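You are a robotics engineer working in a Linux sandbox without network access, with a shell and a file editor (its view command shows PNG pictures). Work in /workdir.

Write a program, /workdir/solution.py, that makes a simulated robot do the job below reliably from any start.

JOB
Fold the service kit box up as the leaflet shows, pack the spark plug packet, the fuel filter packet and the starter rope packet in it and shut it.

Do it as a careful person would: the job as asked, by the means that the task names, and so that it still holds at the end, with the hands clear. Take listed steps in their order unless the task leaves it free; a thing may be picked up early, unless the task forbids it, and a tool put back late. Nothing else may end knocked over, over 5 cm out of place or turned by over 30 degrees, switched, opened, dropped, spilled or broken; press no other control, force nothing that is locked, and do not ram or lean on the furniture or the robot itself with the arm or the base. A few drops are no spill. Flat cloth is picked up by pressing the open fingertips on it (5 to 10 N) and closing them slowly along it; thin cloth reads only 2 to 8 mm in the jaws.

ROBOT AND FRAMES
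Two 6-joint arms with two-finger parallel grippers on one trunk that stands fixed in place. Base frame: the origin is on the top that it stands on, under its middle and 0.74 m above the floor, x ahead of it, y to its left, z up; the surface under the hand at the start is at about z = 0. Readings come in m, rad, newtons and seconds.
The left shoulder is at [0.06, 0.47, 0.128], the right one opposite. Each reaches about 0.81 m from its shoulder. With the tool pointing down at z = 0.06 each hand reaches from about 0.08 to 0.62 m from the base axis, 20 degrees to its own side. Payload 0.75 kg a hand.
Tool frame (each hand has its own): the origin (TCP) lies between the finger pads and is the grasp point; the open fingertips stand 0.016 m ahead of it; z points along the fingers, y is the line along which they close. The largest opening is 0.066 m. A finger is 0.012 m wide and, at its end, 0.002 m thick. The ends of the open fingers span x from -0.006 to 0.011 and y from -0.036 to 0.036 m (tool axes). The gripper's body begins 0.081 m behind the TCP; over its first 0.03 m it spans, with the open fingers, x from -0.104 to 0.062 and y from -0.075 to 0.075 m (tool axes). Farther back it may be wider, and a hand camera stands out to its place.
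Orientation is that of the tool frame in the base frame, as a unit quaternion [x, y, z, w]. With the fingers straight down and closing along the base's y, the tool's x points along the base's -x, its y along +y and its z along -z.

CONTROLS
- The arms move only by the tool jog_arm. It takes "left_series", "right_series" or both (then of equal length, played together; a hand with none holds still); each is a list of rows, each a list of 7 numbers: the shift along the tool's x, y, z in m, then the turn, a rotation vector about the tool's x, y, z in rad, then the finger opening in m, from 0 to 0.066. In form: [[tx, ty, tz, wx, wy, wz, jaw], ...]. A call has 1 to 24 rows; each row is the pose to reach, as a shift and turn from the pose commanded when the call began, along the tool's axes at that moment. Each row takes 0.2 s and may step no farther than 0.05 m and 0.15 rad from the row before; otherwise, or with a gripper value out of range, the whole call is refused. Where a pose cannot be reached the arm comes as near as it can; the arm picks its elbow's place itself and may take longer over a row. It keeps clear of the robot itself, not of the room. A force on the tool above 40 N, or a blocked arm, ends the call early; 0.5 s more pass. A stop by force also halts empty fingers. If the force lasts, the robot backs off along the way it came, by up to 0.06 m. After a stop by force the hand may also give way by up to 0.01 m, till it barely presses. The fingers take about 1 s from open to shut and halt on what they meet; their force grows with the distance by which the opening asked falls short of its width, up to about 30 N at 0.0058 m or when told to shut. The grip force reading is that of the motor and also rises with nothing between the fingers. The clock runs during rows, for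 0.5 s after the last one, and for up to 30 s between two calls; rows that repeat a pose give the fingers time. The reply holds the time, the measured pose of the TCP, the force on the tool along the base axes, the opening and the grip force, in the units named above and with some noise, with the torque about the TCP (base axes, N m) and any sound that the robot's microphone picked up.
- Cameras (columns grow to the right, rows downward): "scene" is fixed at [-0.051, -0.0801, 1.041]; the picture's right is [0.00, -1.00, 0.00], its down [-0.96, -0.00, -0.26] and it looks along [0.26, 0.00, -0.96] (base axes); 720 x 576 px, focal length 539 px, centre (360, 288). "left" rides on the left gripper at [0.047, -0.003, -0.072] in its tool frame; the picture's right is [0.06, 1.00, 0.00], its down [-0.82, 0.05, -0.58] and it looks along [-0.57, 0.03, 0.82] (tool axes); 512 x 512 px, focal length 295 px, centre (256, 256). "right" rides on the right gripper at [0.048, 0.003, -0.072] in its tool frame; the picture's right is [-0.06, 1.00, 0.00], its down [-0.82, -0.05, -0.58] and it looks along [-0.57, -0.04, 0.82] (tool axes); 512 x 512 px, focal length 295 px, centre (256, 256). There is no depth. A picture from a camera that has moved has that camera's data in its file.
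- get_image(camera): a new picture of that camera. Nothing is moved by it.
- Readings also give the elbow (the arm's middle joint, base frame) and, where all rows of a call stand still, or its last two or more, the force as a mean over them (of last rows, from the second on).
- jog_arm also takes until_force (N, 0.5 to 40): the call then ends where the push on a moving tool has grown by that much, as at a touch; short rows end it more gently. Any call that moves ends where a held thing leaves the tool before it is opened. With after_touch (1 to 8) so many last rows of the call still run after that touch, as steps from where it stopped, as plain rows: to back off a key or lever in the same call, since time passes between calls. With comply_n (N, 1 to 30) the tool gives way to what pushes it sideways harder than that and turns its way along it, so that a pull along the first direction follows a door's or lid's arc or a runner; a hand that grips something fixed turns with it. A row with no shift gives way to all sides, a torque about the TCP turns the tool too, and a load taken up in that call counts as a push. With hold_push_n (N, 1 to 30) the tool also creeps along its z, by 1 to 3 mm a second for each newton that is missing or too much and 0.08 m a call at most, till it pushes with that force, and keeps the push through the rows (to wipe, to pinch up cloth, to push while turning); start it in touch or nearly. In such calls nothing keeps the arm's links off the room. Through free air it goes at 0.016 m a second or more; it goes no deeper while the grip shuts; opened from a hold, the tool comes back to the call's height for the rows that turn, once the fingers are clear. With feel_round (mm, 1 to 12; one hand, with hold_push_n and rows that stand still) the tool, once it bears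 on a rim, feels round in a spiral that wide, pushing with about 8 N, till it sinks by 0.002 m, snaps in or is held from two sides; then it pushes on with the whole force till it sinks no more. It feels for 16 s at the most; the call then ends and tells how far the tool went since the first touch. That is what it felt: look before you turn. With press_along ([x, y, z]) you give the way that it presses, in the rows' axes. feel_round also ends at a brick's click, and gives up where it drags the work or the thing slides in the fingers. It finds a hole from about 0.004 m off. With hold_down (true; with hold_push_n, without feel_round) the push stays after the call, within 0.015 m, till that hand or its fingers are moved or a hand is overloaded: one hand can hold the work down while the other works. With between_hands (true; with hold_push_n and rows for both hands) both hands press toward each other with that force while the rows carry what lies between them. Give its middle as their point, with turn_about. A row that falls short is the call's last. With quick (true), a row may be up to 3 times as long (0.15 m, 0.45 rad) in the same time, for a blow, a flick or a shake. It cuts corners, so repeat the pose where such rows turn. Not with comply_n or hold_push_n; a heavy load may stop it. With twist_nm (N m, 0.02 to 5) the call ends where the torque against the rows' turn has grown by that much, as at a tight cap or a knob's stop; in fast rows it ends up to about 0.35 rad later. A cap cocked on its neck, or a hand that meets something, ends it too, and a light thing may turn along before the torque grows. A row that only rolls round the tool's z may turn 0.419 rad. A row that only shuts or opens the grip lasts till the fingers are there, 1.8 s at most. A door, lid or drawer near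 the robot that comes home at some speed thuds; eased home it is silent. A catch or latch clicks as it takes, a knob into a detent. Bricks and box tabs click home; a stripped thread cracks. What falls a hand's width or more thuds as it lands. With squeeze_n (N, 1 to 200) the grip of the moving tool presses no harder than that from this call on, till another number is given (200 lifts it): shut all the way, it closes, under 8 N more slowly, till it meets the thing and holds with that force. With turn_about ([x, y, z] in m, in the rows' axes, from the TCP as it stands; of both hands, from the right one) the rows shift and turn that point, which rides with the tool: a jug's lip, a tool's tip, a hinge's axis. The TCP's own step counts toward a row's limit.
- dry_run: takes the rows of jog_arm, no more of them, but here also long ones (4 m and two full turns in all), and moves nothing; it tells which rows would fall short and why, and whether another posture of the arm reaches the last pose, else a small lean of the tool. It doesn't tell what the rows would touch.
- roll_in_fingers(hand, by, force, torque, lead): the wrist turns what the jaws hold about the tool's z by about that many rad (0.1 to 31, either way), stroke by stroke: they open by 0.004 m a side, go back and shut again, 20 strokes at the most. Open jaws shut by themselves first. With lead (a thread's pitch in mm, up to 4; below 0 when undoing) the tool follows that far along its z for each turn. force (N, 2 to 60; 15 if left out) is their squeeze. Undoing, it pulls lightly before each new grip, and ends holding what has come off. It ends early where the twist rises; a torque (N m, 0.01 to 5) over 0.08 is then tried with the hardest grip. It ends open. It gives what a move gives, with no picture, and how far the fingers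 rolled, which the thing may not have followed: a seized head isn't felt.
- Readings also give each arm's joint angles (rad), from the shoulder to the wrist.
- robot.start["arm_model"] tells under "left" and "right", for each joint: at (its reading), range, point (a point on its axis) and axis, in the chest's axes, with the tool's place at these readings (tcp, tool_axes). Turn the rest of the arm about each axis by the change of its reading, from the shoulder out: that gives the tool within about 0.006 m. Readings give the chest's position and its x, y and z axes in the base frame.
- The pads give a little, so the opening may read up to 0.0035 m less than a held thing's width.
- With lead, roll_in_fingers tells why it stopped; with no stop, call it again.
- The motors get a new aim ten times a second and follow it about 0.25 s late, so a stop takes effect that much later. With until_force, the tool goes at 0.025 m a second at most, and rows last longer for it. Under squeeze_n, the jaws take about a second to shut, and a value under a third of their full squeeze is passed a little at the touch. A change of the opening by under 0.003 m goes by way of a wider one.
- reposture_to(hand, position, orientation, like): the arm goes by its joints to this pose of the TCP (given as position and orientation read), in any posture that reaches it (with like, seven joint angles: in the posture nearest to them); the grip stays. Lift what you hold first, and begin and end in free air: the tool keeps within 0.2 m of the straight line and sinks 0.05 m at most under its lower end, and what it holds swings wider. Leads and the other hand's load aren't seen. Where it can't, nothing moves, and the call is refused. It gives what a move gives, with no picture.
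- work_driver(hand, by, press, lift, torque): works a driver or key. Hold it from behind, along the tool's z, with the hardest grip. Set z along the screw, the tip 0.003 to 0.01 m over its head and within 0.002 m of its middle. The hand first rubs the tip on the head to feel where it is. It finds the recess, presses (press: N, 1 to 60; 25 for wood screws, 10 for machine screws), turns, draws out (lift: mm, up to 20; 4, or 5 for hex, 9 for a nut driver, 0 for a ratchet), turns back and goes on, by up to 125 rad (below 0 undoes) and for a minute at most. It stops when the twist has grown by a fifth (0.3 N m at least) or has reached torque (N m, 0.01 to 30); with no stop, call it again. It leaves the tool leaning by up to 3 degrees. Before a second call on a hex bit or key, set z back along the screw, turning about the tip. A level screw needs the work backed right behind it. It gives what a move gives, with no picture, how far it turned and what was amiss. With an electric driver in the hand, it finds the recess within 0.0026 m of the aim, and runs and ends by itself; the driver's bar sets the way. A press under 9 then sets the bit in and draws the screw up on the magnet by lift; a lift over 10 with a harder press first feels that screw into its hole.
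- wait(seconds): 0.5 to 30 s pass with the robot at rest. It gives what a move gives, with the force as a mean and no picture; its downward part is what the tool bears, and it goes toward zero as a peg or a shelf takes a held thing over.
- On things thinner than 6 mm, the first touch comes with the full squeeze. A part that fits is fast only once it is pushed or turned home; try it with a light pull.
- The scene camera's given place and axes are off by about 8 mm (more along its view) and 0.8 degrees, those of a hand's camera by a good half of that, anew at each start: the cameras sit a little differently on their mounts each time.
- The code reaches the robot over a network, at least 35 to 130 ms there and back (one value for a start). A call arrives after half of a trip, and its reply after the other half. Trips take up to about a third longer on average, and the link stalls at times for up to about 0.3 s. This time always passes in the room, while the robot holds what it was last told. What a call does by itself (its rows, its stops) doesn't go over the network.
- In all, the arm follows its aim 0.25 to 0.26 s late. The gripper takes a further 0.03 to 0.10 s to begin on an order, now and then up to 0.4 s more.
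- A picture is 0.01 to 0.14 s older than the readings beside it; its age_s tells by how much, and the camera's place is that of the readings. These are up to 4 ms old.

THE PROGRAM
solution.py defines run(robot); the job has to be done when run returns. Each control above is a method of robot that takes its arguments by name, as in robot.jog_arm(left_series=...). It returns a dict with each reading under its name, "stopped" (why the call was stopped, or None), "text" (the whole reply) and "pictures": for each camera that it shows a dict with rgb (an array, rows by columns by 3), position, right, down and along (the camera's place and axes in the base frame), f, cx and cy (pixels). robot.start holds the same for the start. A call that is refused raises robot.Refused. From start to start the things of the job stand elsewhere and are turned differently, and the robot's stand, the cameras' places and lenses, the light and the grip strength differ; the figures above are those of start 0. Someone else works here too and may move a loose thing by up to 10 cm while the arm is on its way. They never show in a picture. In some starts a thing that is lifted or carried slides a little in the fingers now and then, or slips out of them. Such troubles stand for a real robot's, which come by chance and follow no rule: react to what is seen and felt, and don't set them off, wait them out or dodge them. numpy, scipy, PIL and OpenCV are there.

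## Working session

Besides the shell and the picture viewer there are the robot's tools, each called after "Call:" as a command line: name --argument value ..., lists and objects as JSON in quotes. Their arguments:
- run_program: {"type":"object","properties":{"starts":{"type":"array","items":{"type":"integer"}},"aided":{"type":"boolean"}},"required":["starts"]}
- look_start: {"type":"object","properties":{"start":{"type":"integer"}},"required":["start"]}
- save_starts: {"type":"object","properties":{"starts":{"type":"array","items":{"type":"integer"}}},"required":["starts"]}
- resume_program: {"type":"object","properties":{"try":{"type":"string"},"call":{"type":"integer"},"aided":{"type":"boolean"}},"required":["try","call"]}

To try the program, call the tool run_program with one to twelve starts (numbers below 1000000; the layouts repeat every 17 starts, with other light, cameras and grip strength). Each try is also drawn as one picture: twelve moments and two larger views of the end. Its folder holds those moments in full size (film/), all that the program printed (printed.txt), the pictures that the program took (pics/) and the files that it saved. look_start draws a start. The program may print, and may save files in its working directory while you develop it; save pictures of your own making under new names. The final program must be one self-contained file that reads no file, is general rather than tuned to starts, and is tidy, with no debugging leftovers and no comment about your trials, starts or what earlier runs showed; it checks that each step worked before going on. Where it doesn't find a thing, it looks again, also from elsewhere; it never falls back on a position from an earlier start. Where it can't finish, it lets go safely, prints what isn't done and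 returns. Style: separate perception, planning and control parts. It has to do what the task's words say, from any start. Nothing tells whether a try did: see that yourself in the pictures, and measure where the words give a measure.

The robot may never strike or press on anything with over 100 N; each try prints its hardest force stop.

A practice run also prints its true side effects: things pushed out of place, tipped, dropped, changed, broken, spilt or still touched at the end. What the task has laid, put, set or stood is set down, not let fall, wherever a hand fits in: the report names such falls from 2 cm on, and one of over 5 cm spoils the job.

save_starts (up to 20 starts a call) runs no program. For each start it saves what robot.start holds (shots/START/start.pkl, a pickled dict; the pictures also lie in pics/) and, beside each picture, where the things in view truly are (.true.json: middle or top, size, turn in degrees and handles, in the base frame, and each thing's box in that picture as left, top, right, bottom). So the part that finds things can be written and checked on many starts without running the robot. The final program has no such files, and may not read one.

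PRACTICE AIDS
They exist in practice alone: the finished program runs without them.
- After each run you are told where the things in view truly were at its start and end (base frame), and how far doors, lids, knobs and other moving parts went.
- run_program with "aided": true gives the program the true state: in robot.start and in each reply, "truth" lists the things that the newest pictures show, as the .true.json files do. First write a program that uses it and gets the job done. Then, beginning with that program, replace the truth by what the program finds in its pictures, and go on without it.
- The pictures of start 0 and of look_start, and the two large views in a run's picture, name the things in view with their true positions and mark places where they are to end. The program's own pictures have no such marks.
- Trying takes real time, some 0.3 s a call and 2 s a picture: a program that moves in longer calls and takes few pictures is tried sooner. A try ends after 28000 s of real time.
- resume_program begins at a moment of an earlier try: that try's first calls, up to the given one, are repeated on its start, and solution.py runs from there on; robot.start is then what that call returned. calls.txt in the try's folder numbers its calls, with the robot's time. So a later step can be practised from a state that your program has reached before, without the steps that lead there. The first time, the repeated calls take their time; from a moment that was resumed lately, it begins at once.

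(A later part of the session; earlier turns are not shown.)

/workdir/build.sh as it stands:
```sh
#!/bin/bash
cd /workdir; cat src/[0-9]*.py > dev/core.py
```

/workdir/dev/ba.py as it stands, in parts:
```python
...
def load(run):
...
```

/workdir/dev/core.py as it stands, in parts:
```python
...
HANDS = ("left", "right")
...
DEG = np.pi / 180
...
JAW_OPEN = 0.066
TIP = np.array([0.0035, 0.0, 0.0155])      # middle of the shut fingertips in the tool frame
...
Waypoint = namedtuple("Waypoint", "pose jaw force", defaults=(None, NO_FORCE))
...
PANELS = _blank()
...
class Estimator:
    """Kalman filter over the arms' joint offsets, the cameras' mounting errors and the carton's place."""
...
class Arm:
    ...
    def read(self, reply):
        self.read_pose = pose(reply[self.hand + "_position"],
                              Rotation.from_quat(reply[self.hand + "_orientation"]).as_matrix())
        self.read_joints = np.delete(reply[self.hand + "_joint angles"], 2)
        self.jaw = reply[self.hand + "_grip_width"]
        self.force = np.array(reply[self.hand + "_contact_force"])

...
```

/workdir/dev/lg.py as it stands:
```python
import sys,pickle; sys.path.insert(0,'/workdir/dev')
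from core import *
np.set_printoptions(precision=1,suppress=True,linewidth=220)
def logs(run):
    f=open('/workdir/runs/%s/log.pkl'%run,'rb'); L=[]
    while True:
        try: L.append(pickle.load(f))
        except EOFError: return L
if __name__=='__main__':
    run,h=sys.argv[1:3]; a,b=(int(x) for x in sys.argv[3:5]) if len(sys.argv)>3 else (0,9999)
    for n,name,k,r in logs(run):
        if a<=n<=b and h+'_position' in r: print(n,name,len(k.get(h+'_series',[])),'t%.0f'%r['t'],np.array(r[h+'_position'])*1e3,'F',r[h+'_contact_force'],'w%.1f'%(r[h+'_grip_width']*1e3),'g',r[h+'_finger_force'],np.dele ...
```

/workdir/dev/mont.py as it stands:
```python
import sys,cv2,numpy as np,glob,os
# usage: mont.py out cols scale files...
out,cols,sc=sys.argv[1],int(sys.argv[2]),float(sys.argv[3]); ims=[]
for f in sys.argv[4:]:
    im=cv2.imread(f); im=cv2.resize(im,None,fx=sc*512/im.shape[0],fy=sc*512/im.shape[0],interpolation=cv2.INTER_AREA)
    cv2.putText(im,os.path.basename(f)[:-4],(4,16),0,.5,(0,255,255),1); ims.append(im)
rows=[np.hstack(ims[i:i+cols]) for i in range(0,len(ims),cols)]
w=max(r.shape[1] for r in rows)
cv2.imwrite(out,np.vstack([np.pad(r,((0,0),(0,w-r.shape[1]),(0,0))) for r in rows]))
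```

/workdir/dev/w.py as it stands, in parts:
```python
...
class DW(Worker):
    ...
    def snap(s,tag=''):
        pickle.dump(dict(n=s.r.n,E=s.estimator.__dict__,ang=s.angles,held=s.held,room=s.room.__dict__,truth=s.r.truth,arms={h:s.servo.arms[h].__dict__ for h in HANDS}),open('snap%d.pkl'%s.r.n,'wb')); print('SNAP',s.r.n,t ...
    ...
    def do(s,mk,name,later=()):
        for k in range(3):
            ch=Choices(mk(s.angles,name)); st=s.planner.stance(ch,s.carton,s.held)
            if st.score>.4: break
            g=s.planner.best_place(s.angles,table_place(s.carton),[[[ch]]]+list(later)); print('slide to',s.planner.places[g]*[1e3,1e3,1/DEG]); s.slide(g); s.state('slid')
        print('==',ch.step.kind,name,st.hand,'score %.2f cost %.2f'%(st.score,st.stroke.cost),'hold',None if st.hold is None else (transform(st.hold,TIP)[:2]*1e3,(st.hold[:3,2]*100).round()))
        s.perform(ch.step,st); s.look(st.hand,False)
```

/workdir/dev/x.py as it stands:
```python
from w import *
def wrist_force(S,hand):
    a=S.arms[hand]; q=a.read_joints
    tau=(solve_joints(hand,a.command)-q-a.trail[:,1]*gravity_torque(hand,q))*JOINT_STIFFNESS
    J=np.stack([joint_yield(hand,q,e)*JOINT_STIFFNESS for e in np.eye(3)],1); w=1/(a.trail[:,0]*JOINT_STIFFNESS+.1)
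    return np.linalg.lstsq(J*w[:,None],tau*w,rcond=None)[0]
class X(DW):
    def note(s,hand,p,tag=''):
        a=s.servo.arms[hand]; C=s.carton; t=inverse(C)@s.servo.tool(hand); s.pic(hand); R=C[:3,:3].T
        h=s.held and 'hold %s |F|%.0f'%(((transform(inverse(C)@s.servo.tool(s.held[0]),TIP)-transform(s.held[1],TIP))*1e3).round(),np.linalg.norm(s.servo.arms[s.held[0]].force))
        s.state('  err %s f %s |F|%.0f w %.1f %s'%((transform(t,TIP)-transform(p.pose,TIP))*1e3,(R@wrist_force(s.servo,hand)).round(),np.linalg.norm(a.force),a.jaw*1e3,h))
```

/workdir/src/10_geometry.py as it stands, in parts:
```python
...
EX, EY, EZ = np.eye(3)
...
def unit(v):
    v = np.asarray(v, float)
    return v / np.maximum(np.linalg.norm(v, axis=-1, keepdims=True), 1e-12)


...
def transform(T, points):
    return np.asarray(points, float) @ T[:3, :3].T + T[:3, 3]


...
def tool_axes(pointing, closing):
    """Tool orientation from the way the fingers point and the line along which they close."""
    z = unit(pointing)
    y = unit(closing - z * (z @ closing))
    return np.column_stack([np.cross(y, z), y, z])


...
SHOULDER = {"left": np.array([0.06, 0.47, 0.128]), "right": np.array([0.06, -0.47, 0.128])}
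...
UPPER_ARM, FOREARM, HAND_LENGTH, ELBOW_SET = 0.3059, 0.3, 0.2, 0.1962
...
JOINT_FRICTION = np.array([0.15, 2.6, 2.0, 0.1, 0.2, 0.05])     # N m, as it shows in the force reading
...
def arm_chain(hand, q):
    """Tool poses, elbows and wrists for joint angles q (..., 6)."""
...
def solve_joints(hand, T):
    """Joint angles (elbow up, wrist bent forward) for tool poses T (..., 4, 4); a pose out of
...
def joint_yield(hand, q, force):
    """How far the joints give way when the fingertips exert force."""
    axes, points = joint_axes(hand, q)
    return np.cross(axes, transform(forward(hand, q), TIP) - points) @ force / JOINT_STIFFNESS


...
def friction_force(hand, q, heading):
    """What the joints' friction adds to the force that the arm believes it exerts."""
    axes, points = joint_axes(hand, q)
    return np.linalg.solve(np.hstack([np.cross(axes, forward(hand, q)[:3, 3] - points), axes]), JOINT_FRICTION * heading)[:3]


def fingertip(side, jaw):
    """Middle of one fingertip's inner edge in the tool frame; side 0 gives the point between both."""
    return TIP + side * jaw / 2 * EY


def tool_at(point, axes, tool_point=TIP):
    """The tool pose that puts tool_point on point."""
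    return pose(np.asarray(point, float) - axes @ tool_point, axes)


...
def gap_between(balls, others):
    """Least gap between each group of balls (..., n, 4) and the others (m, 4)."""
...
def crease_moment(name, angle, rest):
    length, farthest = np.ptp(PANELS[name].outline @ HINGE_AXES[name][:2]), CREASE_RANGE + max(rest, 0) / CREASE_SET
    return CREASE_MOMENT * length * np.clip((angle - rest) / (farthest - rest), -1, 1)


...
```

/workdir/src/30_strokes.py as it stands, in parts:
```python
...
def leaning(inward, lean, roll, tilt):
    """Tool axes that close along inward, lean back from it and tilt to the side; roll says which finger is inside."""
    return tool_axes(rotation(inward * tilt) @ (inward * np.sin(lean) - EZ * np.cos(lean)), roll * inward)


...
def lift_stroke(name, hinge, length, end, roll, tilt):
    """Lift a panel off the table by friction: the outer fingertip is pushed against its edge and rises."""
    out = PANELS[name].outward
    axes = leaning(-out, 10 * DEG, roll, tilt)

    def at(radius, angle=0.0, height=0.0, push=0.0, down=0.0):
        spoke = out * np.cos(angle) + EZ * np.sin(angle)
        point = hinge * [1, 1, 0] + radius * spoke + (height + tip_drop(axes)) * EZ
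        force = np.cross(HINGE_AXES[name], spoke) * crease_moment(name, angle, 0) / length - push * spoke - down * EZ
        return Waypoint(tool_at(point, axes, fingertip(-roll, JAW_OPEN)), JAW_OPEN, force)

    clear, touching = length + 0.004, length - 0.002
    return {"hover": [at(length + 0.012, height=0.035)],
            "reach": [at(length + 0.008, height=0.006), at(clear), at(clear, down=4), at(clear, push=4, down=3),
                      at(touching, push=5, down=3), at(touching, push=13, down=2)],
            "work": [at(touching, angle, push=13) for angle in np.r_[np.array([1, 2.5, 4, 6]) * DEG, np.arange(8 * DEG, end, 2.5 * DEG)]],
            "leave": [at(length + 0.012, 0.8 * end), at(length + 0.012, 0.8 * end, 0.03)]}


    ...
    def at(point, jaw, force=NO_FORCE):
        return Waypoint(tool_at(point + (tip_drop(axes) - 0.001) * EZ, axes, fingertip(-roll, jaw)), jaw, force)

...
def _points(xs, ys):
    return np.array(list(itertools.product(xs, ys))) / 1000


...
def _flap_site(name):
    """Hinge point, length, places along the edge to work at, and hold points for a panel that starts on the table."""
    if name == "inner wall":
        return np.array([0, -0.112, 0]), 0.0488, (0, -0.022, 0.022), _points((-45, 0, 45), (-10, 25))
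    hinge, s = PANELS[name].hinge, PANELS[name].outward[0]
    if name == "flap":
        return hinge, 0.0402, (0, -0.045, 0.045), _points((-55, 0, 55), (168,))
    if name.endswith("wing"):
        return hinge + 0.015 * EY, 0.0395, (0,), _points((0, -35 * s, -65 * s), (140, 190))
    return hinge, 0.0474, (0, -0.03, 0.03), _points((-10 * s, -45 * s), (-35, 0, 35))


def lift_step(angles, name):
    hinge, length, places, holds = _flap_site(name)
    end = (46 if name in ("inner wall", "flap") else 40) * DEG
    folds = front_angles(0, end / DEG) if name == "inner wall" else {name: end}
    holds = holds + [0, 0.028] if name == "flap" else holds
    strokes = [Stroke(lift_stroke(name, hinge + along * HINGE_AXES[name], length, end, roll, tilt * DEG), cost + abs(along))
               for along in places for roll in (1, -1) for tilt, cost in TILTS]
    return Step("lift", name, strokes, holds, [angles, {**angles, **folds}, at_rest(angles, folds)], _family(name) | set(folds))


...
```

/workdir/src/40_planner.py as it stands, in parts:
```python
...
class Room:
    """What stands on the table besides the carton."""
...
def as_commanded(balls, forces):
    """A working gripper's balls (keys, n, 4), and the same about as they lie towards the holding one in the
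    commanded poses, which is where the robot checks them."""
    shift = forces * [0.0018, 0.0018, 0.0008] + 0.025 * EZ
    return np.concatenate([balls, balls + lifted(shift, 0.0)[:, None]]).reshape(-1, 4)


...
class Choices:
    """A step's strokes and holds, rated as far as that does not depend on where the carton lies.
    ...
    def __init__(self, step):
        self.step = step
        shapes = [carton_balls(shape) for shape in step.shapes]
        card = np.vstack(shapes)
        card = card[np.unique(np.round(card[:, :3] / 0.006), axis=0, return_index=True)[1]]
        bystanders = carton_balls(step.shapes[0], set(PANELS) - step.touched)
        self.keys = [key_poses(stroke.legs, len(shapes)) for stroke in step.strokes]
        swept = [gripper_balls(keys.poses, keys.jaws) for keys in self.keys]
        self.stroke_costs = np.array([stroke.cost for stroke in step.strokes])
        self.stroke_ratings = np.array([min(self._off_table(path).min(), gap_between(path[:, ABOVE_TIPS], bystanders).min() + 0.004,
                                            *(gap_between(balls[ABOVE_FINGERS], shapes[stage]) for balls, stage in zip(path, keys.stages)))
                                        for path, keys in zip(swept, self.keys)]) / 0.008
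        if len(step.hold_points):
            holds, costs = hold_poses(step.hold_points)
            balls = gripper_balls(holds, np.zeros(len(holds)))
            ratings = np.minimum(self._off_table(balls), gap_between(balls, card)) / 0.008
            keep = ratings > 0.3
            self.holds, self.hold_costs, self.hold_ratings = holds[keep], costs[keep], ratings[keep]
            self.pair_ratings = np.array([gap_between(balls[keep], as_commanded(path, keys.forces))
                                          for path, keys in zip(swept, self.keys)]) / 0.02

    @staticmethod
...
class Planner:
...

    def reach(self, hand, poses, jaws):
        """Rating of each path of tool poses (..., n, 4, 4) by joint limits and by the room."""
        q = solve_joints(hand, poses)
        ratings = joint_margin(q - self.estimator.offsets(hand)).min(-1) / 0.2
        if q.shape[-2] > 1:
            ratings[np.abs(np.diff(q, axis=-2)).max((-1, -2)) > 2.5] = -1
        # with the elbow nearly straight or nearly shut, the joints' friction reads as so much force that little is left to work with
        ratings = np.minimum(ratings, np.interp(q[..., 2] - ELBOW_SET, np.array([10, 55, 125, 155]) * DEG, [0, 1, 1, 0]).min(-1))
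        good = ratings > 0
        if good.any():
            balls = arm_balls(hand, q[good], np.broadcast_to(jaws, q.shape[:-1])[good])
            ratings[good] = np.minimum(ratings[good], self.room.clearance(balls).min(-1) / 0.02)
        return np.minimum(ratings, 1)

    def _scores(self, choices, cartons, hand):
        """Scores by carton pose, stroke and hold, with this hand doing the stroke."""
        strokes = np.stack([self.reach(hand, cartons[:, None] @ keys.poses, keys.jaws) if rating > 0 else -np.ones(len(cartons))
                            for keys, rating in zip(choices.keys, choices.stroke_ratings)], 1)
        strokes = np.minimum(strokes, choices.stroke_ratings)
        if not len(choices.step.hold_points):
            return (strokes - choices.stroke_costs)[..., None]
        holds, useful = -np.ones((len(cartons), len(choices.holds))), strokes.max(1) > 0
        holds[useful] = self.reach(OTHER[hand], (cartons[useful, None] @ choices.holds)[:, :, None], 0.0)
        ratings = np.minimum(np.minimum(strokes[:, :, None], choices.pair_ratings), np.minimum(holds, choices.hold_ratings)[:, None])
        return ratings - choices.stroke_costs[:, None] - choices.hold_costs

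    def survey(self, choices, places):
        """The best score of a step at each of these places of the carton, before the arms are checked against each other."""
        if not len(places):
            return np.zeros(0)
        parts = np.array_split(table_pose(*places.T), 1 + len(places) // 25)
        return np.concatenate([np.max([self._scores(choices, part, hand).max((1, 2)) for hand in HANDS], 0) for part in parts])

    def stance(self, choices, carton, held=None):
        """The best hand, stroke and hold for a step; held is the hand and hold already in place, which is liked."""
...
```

```bash
cd /workdir && cat > dev/bx.py <<'E'
from lg import *
run=sys.argv[1]; a,b=(int(x) for x in sys.argv[2:4])
for n,name,k,r in logs(run):
    if not a<=n<=b: continue
    t=[t for t in r.get('truth') or [] if t['name']=='service kit box']
    s='%d %s %s'%(n,name[:3],k.get('camera','') or ''.join(h[0].upper()+str(len(k[h+'_series'])) for h in HANDS if h+'_series' in k))
    if 't' in r and 'left_position' in r: s+=' t%.0f'%r['t']+''.join(' %s %s F%s'%(h[0],(np.array(r[h+'_position'])*1e3).round().astype(int),np.round(r[h+'_contact_force']).astype(int)) for h in HANDS)
    print(s,*([t[0]['centre'],t[0]['yaw']] if t else []))
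E
python3 dev/bx.py 050_start4 309 345; python3 dev/mont.py v/m.png 4 0.62 $(ls runs/050_start4/c*.png | sed -n '8,15p')
```

```text
309 jog L16R16 t565 l [243 -16  15] F[ 2 -7 21] r [ 355 -132  130] F[ 0 -1 -7] [0.14, -0.131, 0.002] -59.0
310 get right [0.14, -0.131, 0.002] -59.0
311 jog L5 t567 l [244 -16  55] F[-2  3 -9] r [ 355 -132  131] F[ 1  0 -7] [0.14, -0.131, 0.002] -59.0
312 jog L18 t572 l [247 475 204] F[11 -1  5] r [ 356 -131  133] F[ 3  2 -4] [0.14, -0.131, 0.002] -59.0
313 jog R20 t576 l [246 476 204] F[ 8 -1  2] r [330 -84  62] F[0 1 4] [0.14, -0.131, 0.002] -59.0
314 get right [0.14, -0.131, 0.002] -59.0
315 jog R4 t578 l [246 476 203] F[ 8 -1  3] r [329 -80  35] F[2 2 5] [0.14, -0.131, 0.002] -59.0
316 jog R5 t580 l [245 476 203] F[ 6 -1  1] r [331 -83  20] F[4 7 9] [0.14, -0.131, 0.002] -59.0
317 jog R3 t581 l [245 476 203] F[ 7 -1  1] r [331 -83  20] F[ 8 13 16] [0.14, -0.131, 0.002] -59.0
318 jog L15 t584 l [322  38  52] F[-8 11  0] r [330 -84  20] F[ 7 11 17] [0.139, -0.132, 0.002] -59.0
319 get left [0.139, -0.132, 0.002] -59.0
320 jog L4 t586 l [320  34  25] F[ 3 -3  5] r [330 -84  20] F[ 6 10 17] [0.139, -0.132, 0.002] -59.0
321 jog L10R10 t589 l [303  26  21] F[11  0  9] r [331 -84  20] F[-5 -2 24] [0.145, -0.15, 0.002] -54.0
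322 get left [0.145, -0.15, 0.002] -54.0
323 jog L20R20 t594 l [272  13  44] F[-1  2 -7] r [332 -83  20] F[-6 -3 19] [0.147, -0.154, 0.002] -52.0
324 get left [0.147, -0.154, 0.002] -52.0
325 jog L6R6 t596 l [308  24  90] F[ 0  2 -9] r [332 -83  20] F[ 6  8 19] [0.147, -0.154, 0.002] -52.0
326 get left [0.147, -0.154, 0.002] -52.0
327 jog R5 t598 l [308  24  91] F[ 1 -1 -8] r [333 -84  59] F[ 0 -1 -8] [0.147, -0.155, 0.002] -52.0
328 jog L15 t602 l [249 475 206] F[ 9 -1  4] r [334 -83  61] F[ 2  1 -6] [0.147, -0.155, 0.002] -52.0
329 jog R24 t608 l [247 476 205] F[8 0 1] r [ 306 -102  111] F[ 4  6 -4] [0.147, -0.155, 0.002] -52.0
330 jog R18 t612 l [247 476 204] F[7 0 2] r [304 -97  61] F[1 3 5] [0.147, -0.155, 0.002] -52.0
331 get right [0.147, -0.155, 0.002] -52.0
332 jog R4 t614 l [246 476 204] F[5 0 1] r [301 -92  36] F[1 2 5] [0.147, -0.155, 0.002] -52.0
333 jog R5 t616 l [246 476 204] F[6 0 1] r [303 -93  21] F[ 2  7 11] [0.147, -0.155, 0.002] -52.0
334 jog R3 t617 l [246 476 204] F[5 0 1] r [302 -95  21] F[ 4  9 17] [0.146, -0.157, 0.002] -53.0
335 jog L17 t621 l [318  44  75] F[-12  14   0] r [302 -96  21] F[ 2  6 16] [0.145, -0.158, 0.002] -53.0
336 get left [0.145, -0.158, 0.002] -53.0
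337 jog L7 t624 l [311  25  31] F[ 6 -2  7] r [302 -96  21] F[ 1  5 17] [0.145, -0.158, 0.002] -53.0
338 jog L22R22 t629 l [259  -5  21] F[ 5 -4 20] r [302 -96  21] F[ 2  6 19] [0.146, -0.159, 0.002] -52.0
339 get left [0.146, -0.159, 0.002] -52.0
340 jog L16R16 t633 l [316  28 122] F[-2  1 -8] r [302 -96  21] F[ 2  4 19] [0.146, -0.159, 0.002] -52.0
341 get left [0.146, -0.159, 0.002] -52.0
342 jog R5 t635 l [316  27 123] F[ 1 -1 -6] r [302 -97  60] F[-1 -1 -9] [0.146, -0.159, 0.002] -53.0
343 jog L17 t640 l [247 476 206] F[10  0  4] r [302 -96  62] F[ 1  1 -7] [0.146, -0.159, 0.002] -53.0
344 jog R24 t645 l [245 477 206] F[ 8 -1  2] r [ 292 -122  109] F[ -7 -10  -3] [0.146, -0.159, 0.002] -53.0
345 jog R16 t649 l [245 477 205] F[ 7 -1  1] r [ 295 -119   62] F[1 2 5] [0.146, -0.159, 0.002] -53.0
```

View /workdir/v/m.png

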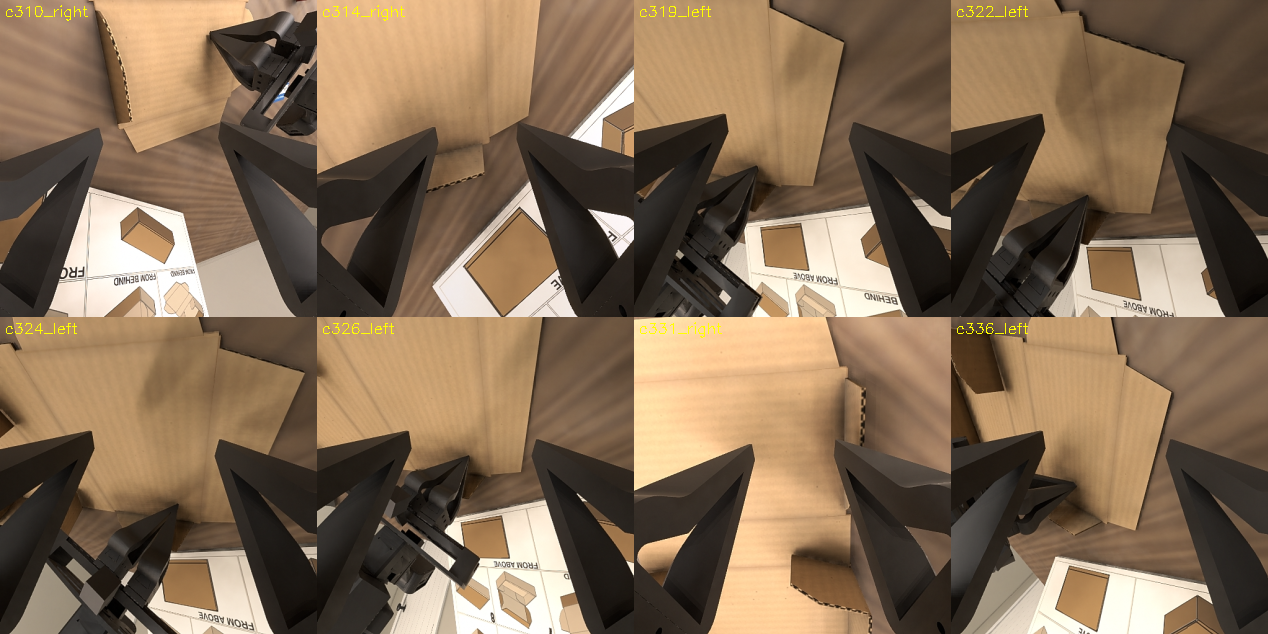

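```bash
cd /workdir && python3 - <<'E'
p='src/30_strokes.py'; s=open(p).read()
s=s.replace('''    holds = holds + [0, 0.028] if name == "flap" else holds
''','')
s=s.replace('''_points((-55, 0, 55), (168,))''','''_points((-70, -35, 0, 35, 70), (168,))''')
open(p,'w').write(s)
p='src/40_planner.py'; s=open(p).read()
s=s.replace('''            self.pair_ratings = np.array([gap_between(balls[keep], as_commanded(path, keys.forces))
                                          for path, keys in zip(swept, self.keys)]) / 0.02
''','''            self.pair_ratings = np.array([np.minimum(gap_between(balls[keep], as_commanded(path, keys.forces)) / 0.02,
                                                     self._steadiness(keys)) for path, keys in zip(swept, self.keys)])

    def _steadiness(self, keys):
        """Rating of each hold by the moment with which the stroke would spin the carton about it."""
        levers = (keys.poses @ np.r_[TIP, 1])[:, None, :3] - (self.holds @ np.r_[TIP, 1])[:, :3]
        return (0.95 - np.abs(np.cross(levers, keys.forces[:, None])[..., 2]).max(0)) / 0.55
''')
open(p,'w').write(s)
E
./build.sh; cat > solution.py <<'E'
import sys; sys.path.insert(0,'/workdir/dev')
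from x import *
def run(robot):
    d=X(robot,('050_start4',366)); s=d
    for name in ('flap',):
        d.do(lift_step,name); d.snap(); d.do(fold_step,name); d.snap()
E
```

```text
(no output)
```

Call:
resume_program --try "050_start4" --call 366 --aided true

```text
start 4: the program ran to its end; ended at 756 s after 31 calls; force stops 0; side effects: kit box lid is still touched; picture: runs/051_start4/film.png
truly, at the start (base frame, m): service kit box middle [0.214, -0.144, 0.002], turned -38.0 degrees; spark plug packet middle [0.087, 0.098, 0.01], turned 172.0 degrees; service kit box inside top [0.215, -0.143, 0.003], turned -38.0 degrees; fuel filter packet middle [0.237, 0.162, 0.01], turned 120.0 degrees; starter rope packet middle [0.677, 0.152, 0.009], turned 20.0 degrees; service kit box right back ear middle [0.36, -0.153, 0.002], turned to 0.0 degrees (shut 90.0, open 0.0); service kit box right side middle [0.308, -0.219, 0.002], turned to 0.0 degrees (shut 90.0, open 0.0); box leaflet middle [0.549, -0.132, 0.133], turned -105.0 degrees; service kit box right lid wing middle [0.404, -0.081, 0.002], turned to 0.0 degrees (shut 90.0, open 0.0); service kit box lid flap middle [0.363, 0.044, 0.002], turned to 0.0 degrees (shut 90.0, open 0.0); service kit box right front ear middle [0.253, -0.287, 0.002], turned to -0.0 degrees (shut 90.0, open 0.0); service kit box back wall middle [0.267, -0.077, 0.002], turned to -0.0 degrees (shut 90.0, open 0.0); service kit box left lid wing middle [0.232, 0.055, 0.002], turned to 0.0 degrees (shut 90.0, open 0.0); service kit box lid middle [0.316, -0.015, 0.002], turned to -0.0 degrees (shut 90.0, open 0.0); service kit box front wall middle [0.16, -0.211, 0.002], turned to -0.0 degrees (shut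 90.0, open 0.0); service kit box wall top middle [0.144, -0.232, 0.002], turned to -0.0 degrees (shut 90.0, open 0.0)
truly, at the end (base frame, m): service kit box middle [0.146, -0.154, 0.002], turned -54.0 degrees; spark plug packet middle [0.087, 0.098, 0.01], turned 172.0 degrees; service kit box inside top [0.147, -0.153, 0.003], turned -54.0 degrees; fuel filter packet middle [0.237, 0.162, 0.01], turned 120.0 degrees; starter rope packet middle [0.677, 0.152, 0.009], turned 20.0 degrees; service kit box lid middle [0.28, -0.057, 0.001], turned to 0.1 degrees (shut 90.0, open 0.0); service kit box back wall middle [0.215, -0.104, 0.002], turned to -0.1 degrees (shut 90.0, open 0.0); service kit box right lid wing middle [0.336, -0.13, 0.019], turned to 91.1 degrees (shut 90.0, open 0.0); service kit box lid flap middle [0.341, -0.013, 0.002], turned to 0.2 degrees (shut 90.0, open 0.0); service kit box left lid wing middle [0.228, 0.019, 0.019], turned to 91.6 degrees (shut 90.0, open 0.0); service kit box right back ear middle [0.241, -0.173, 0.025], turned to 72.7 degrees (shut 90.0, open 0.0); service kit box left back ear middle [0.154, -0.061, 0.025], turned to 83.8 degrees (shut 90.0, open 0.0); service kit box right side middle [0.203, -0.233, 0.025], turned to 89.1 degrees (shut 90.0, open 0.0); service kit box left side middle [0.089, -0.076, 0.025], turned to 89.1 degrees (shut 90.0, open 0.0); service kit box inner wall middle [0.101, -0.186, 0.026], turned to 90.0 degrees (shut 90.0, open 0.0); service kit box wall top middle [0.098, -0.188, 0.049], turned to 89.1 degrees (shut 90.0, open 0.0)
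truly, parts that move: service kit box right back ear turns from 90 (shut) to 0 (open) degrees: 0 at the start, 0 to 72.7 on the way, 72.7 at the end; service kit box right side turns from 90 (shut) to 0 (open) degrees: 0 at the start, 0 to 89.2 on the way, 89.1 at the end; service kit box right lid wing turns from 90 (shut) to 0 (open) degrees: 0 at the start, 0 to 172 on the way, 91.1 at the end; service kit box lid flap turns from 90 (shut) to 0 (open) degrees: 0 at the start, 0 to 0.5 on the way, 0.2 at the end; service kit box right front ear turns from 90 (shut) to 0 (open) degrees: -0 at the start, -0 to 89.6 on the way, 89.6 at the end; service kit box back wall turns from 90 (shut) to 0 (open) degrees: -0 at the start, -0.1 to 0.1 on the way, -0.1 at the end; service kit box left lid wing turns from 90 (shut) to 0 (open) degrees: 0 at the start, 0 to 172 on the way, 91.6 at the end; service kit box lid turns from 90 (shut) to 0 (open) degrees: -0 at the start, -0.1 to 0.2 on the way, 0.1 at the end
== lift flap right score 0.45 cost 0.29 hold (array([ 35., 168.]), array([ 53.,  31., -79.]))
378   err [ 1.1 -1.7  0.4] f [ -2. -14.  -8.] |F|35 w 66.1 hold [-3. -1. -1.] |F|24 box [0.142, -0.159, 0.002] -54.0 0 RBE=73 RS=89 RLW=91 RFE=90 LLW=92 IW=90 LS=89 LBE=84
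380   err [ -4.6 -20.1 -10.4] f [ 0. -2. -2.] |F|18 w 66.0 hold [-6.  5. -1.] |F|22 box [0.145, -0.154, 0.002] -54.0 0 RBE=73 RS=89 RLW=91 RFE=90 LLW=92 IW=90 LS=89 LBE=84
382 look box [0.145, -0.154, 0.002] -54.0 0 RBE=73 RS=89 RLW=91 RFE=90 LLW=92 IW=90 LS=89 LBE=84
SNAP 382 
== fold flap left score 0.71 cost 0.04 hold (array([  0., 168.]), array([-53.,  31., -79.]))
395   err [-6.4 -6.5 -4.7] f [  4.  -2. -13.] |F|17 w 28.8 hold [ 3. -2. -0.] |F|18 box [0.146, -0.154, 0.002] -54.0 0 RBE=73 RS=89 RLW=91 LLW=92 IW=90 LS=89 LBE=84
   refit None
397 look box [0.146, -0.154, 0.002] -54.0 0 RBE=73 RS=89 RLW=91 LLW=92 WT=89 IW=90 LFE=90 LS=89 LBE=84
SNAP 397
```

```bash
cd /workdir && python3 - <<'E'
p='src/10_geometry.py'; s=open(p).read()
s=s.replace('''def fingertip(side, jaw):''','''def push_reading(hand, q, force):
    """About what the arm reads while it builds up force against the friction of its shoulder and elbow; q is (..., 6)."""
    T, elbow, wrist = arm_chain(hand, q)
    axis = unit(np.cross(EZ, wrist - SHOULDER[hand]))
    a, b = (JOINT_FRICTION[j] * np.sign((np.cross(axis, T[..., :3, 3] - joint) * force).sum(-1, keepdims=True))
            for j, joint in ((1, SHOULDER[hand]), (2, elbow)))
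    friction = (a * (wrist - elbow) - b * (wrist - SHOULDER[hand])) / (UPPER_ARM * FOREARM * np.sin(q[..., 2:3] - ELBOW_SET) + 1e-6)
    return np.linalg.norm(force + friction, axis=-1)


def fingertip(side, jaw):''')
open(p,'w').write(s)
p='src/40_planner.py'; s=open(p).read()
s=s.replace('''    def reach(self, hand, poses, jaws):
        """Rating of each path of tool poses (..., n, 4, 4) by joint limits and by the room."""''','''    def reach(self, hand, poses, jaws, forces=None):
        """Rating of each path of tool poses (..., n, 4, 4) by joint limits, by the forces to exert and by the room."""''')
s=s.replace('''        good = ratings > 0
        if good.any():
            balls''','''        good = ratings > 0
        if good.any() and forces is not None and forces.any():
            ratings[good] = np.minimum(ratings[good], (42 - push_reading(hand, q[good], forces[good]).max(-1)) / 10)
        if good.any():
            balls''')
s=s.replace('''        strokes = np.stack([self.reach(hand, cartons[:, None] @ keys.poses, keys.jaws) if rating > 0 else -np.ones(len(cartons))
                            for keys''','''        strokes = np.stack([self.reach(hand, cartons[:, None] @ keys.poses, keys.jaws, keys.forces @ np.swapaxes(cartons[:, :3, :3], 1, 2))
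                            if rating > 0 else -np.ones(len(cartons)) for keys''')
open(p,'w').write(s)
p='src/30_strokes.py'; s=open(p).read()
s=s.replace('''    clear, touching = length + 0.004, length - 0.002
''','''    clear, touching, push = length + 0.004, length - 0.002, max(13, 2.2 * crease_moment(name, end, 0) / length)
''').replace("at(touching, push=13, down=2)]","at(touching, push=push, down=2)]").replace("[at(touching, angle, push=13) for","[at(touching, angle, push=push) for")
open(p,'w').write(s)
E
./build.sh; cat > /tmp/t.py <<'E'
import sys; sys.path.insert(0,'/workdir/dev')
from h import *
rng=np.random.default_rng(0)
for h in HANDS:
  for _ in range(3):
    q=solve_joints(h,tool_at([.25,0,.02]+rng.normal(0,.05,3),tool_axes(-EZ,EY))); F=rng.normal(0,10,3)
    print(push_reading(h,q,F),np.linalg.norm(F+friction_force(h,q,np.sign(joint_yield(h,q,F)))))
st=pickle.load(open('/workdir/runs/050_start4/snap366.pkl','rb'))
E=Estimator(); E.__dict__.update(st['E']); R=Room(); R.__dict__.update(st['room']); P=Planner(R,E)
for f,n,a in ((lift_step,'flap',{}),(fold_step,'flap',{'flap':.3})):
    ch=Choices(f({**st['ang'],**a},n)); print(ch.pair_ratings.max(1), len(ch.holds)); s=P.stance(ch,E.carton,st['held']); print(s.score,s.hand,s.stroke.cost,transform(s.hold,TIP)*1e3)
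    t=time.time(); sc=P.survey(ch,P.places[rng.integers(len(P.places),size=300)]); print(np.sort(sc)[-30:].round(2).tolist(),time.time()-t)
E
python3 /tmp/t.py
```

```text
13.187286630041154 12.42794807183422
25.483829061667482 25.332458488013742
25.283112438030976 25.070153217574084
18.57398779289889 19.418630472857235
32.73986728777612 13.834514675072178
12.444189196743025 11.881273489511395
[ 0.6  0.5  0.5  0.5  0.5  0.6  0.5  0.5  0.5  0.5  0.3  0.4 -0.2  0.8  0.1  0.3  0.6 -0.3  0.8  0.1  0.3 -0.3  0.6  0.1  1.   0.3 -0.2  0.5  0.1  1. ] 241
0.4264206161010262 right 0.295 [ 35.  168.    4.2]
[0.38, 0.38, 0.38, 0.38, 0.38, 0.38, 0.38, 0.38, 0.38, 0.38, 0.38, 0.38, 0.39, 0.39, 0.41, 0.42, 0.42, 0.42, 0.42, 0.42, 0.42, 0.42, 0.42, 0.43, 0.43, 0.43, 0.43, 0.43, 0.43, 0.43] 1.240860939025879
[1.  1.  1.  1.  1.  1.  1.1 1.  1.  1.1 1.  1.  0.9 0.8 0.3 0.9 0.8 0.3 0.9 1.  1.  0.9 0.8 1.  0.9 0.3 0.8 0.9 0.3 0.8 0.9 1.  0.8 0.9 1.  1. ] 160
0.725328131786233 left 0.045 [  0.  168.    6.1]
[0.73, 0.73, 0.73, 0.73, 0.73, 0.73, 0.73, 0.73, 0.73, 0.73, 0.73, 0.73, 0.73, 0.73, 0.74, 0.77, 0.78, 0.78, 0.79, 0.79, 0.79, 0.79, 0.82, 0.82, 0.82, 0.82, 0.82, 0.82, 0.82, 0.82] 1.1616144180297852
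```

```bash
cd /workdir && python3 - <<'E'
p='src/30_strokes.py'; s=open(p).read()
s=s.replace('''    out = PANELS[name].outward
    axes = leaning(-out, 10 * DEG, roll, tilt)
''','''    out, jaw = PANELS[name].outward, 0.036
    axes = leaning(-out, 14 * DEG, roll, tilt)
''')
s=s.replace("return Waypoint(tool_at(point, axes, fingertip(-roll, JAW_OPEN)), JAW_OPEN, force)","return Waypoint(tool_at(point, axes, fingertip(-roll, jaw)), jaw, force)")
s=s.replace('''    return {"hover": [at(length + 0.012, height=0.035)],
            "reach": [at(length + 0.008, height=0.006)''','''    return {"hover": [at(length + 0.012, height=0.035)._replace(jaw=JAW_OPEN)],
            "reach": [at(length + 0.008, height=0.006)''')
open(p,'w').write(s)
E
./build.sh; python3 /tmp/t.py | tail -6
```

```text
[0.6 0.5 0.5 1.  1.  0.6 0.5 0.5 1.  1.  0.3 0.9 0.5 1.3 0.8 0.3 0.9 0.5 1.3 0.8 0.3 0.5 0.9 0.8 1.3 0.3 0.5 0.9 0.8 1.3] 241
0.662750165866098 left 0.14500000000000002 [-35.  168.    4.2]
[0.6, 0.6, 0.61, 0.62, 0.62, 0.62, 0.62, 0.62, 0.62, 0.63, 0.63, 0.64, 0.64, 0.66, 0.67, 0.68, 0.68, 0.68, 0.68, 0.68, 0.68, 0.68, 0.68, 0.68, 0.68, 0.68, 0.68, 0.68, 0.68, 0.68] 2.171708583831787
[1.  1.  1.  1.  1.  1.  1.1 1.  1.  1.1 1.  1.  0.9 0.8 0.3 0.9 0.8 0.3 0.9 1.  1.  0.9 0.8 1.  0.9 0.3 0.8 0.9 0.3 0.8 0.9 1.  0.8 0.9 1.  1. ] 160
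0.725328131786233 left 0.045 [  0.  168.    6.1]
[0.73, 0.73, 0.73, 0.73, 0.73, 0.73, 0.73, 0.73, 0.73, 0.73, 0.73, 0.73, 0.73, 0.73, 0.74, 0.77, 0.78, 0.78, 0.79, 0.79, 0.79, 0.79, 0.82, 0.82, 0.82, 0.82, 0.82, 0.82, 0.82, 0.82] 1.2198727130889893
```

Call:
resume_program --try "050_start4" --call 366 --aided true

```text
start 4: the program ran to its end; ended at 752 s after 30 calls; force stops 0; side effects: kit box lid is still touched; picture: runs/052_start4/film.png
truly, at the start (base frame, m): service kit box middle [0.214, -0.144, 0.002], turned -38.0 degrees; spark plug packet middle [0.087, 0.098, 0.01], turned 172.0 degrees; service kit box inside top [0.215, -0.143, 0.003], turned -38.0 degrees; fuel filter packet middle [0.237, 0.162, 0.01], turned 120.0 degrees; starter rope packet middle [0.677, 0.152, 0.009], turned 20.0 degrees; service kit box right back ear middle [0.36, -0.153, 0.002], turned to 0.0 degrees (shut 90.0, open 0.0); service kit box right side middle [0.308, -0.219, 0.002], turned to 0.0 degrees (shut 90.0, open 0.0); box leaflet middle [0.549, -0.132, 0.133], turned -105.0 degrees; service kit box right lid wing middle [0.404, -0.081, 0.002], turned to 0.0 degrees (shut 90.0, open 0.0); service kit box lid flap middle [0.363, 0.044, 0.002], turned to 0.0 degrees (shut 90.0, open 0.0); service kit box right front ear middle [0.253, -0.287, 0.002], turned to -0.0 degrees (shut 90.0, open 0.0); service kit box back wall middle [0.267, -0.077, 0.002], turned to -0.0 degrees (shut 90.0, open 0.0); service kit box left lid wing middle [0.232, 0.055, 0.002], turned to 0.0 degrees (shut 90.0, open 0.0); service kit box lid middle [0.316, -0.015, 0.002], turned to -0.0 degrees (shut 90.0, open 0.0); service kit box front wall middle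 [0.16, -0.211, 0.002], turned to -0.0 degrees (shut 90.0, open 0.0); service kit box wall top middle [0.144, -0.232, 0.002], turned to -0.0 degrees (shut 90.0, open 0.0)
truly, at the end (base frame, m): service kit box middle [0.15, -0.163, 0.002], turned -54.0 degrees; spark plug packet middle [0.087, 0.098, 0.01], turned 172.0 degrees; service kit box inside top [0.151, -0.162, 0.003], turned -54.0 degrees; fuel filter packet middle [0.237, 0.162, 0.01], turned 120.0 degrees; starter rope packet middle [0.677, 0.152, 0.009], turned 20.0 degrees; service kit box lid middle [0.283, -0.066, 0.001], turned to 0.1 degrees (shut 90.0, open 0.0); service kit box lid flap middle [0.338, -0.025, 0.016], turned to 50.7 degrees (shut 90.0, open 0.0); service kit box back wall middle [0.218, -0.113, 0.002], turned to -0.1 degrees (shut 90.0, open 0.0); service kit box right lid wing middle [0.339, -0.138, 0.019], turned to 91.1 degrees (shut 90.0, open 0.0); service kit box left lid wing middle [0.231, 0.01, 0.019], turned to 91.6 degrees (shut 90.0, open 0.0); service kit box right back ear middle [0.245, -0.182, 0.025], turned to 72.7 degrees (shut 90.0, open 0.0); service kit box left back ear middle [0.157, -0.07, 0.025], turned to 83.8 degrees (shut 90.0, open 0.0); service kit box right side middle [0.207, -0.241, 0.025], turned to 89.1 degrees (shut 90.0, open 0.0); service kit box left side middle [0.092, -0.085, 0.025], turned to 89.1 degrees (shut 90.0, open 0.0); service kit box inner wall middle [0.105, -0.196, 0.026], turned to 90.0 degrees (shut 90.0, open 0.0); service kit box wall top middle [0.102, -0.198, 0.049], turned to 89.1 degrees (shut 90.0, open 0.0)
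truly, parts that move: service kit box right back ear turns from 90 (shut) to 0 (open) degrees: 0 at the start, 0 to 72.7 on the way, 72.7 at the end; service kit box right side turns from 90 (shut) to 0 (open) degrees: 0 at the start, 0 to 89.1 on the way, 89.1 at the end; service kit box right lid wing turns from 90 (shut) to 0 (open) degrees: 0 at the start, 0 to 91.2 on the way, 91.1 at the end; service kit box lid flap turns from 90 (shut) to 0 (open) degrees: 0 at the start, 0 to 50.7 on the way, 50.7 at the end; service kit box right front ear turns from 90 (shut) to 0 (open) degrees: -0 at the start, -0 to -0 on the way, -0 at the end; service kit box back wall turns from 90 (shut) to 0 (open) degrees: -0 at the start, -0.1 to -0 on the way, -0.1 at the end; service kit box left lid wing turns from 90 (shut) to 0 (open) degrees: 0 at the start, 0 to 91.6 on the way, 91.6 at the end; service kit box lid turns from 90 (shut) to 0 (open) degrees: -0 at the start, -0 to 0.1 on the way, 0.1 at the end
== lift flap left score 0.66 cost 0.15 hold (array([-35., 168.]), array([-53.,  31., -79.]))
378   err [-0.5  0.1  1. ] f [  2. -19. -15.] |F|24 w 38.6 hold [-0. -1. -1.] |F|20 box [0.145, -0.161, 0.002] -53.0 0 RBE=73 RS=89 RLW=91 LLW=92 WT=89 IW=90 LS=89 LBE=84
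380   err [-10.4 -37.6  -6.1] f [-1.  0. -5.] |F|8 w 35.9 hold [ 4.  4. -1.] |F|17 box [0.15, -0.161, 0.002] -54.0 0 RBE=73 RS=89 RLW=91 LF=6 LLW=92 WT=89 IW=90 LS=89 LBE=84
   refit None
382 look box [0.15, -0.162, 0.002] -54.0 0 RBE=73 RS=89 RLW=91 LF=6 LLW=92 WT=89 IW=90 LS=89 LBE=84
SNAP 382 
== fold flap left score 0.72 cost 0.04 hold (array([  0., 168.]), array([-53.,  31., -79.]))
394   err [-6.9 -7.9 -4.6] f [  3.  -0. -10.] |F|19 w 28.5 hold [ 3. -2. -0.] |F|18 box [0.15, -0.163, 0.002] -54.0 0 RBE=73 RS=89 RLW=91 LF=51 LLW=92 WT=89 IW=90 LS=89 LBE=84
396 look box [0.15, -0.163, 0.002] -54.0 0 RBE=73 RS=89 RLW=91 LF=51 LLW=92 WT=89 IW=90 LS=89 LBE=84
SNAP 396
```

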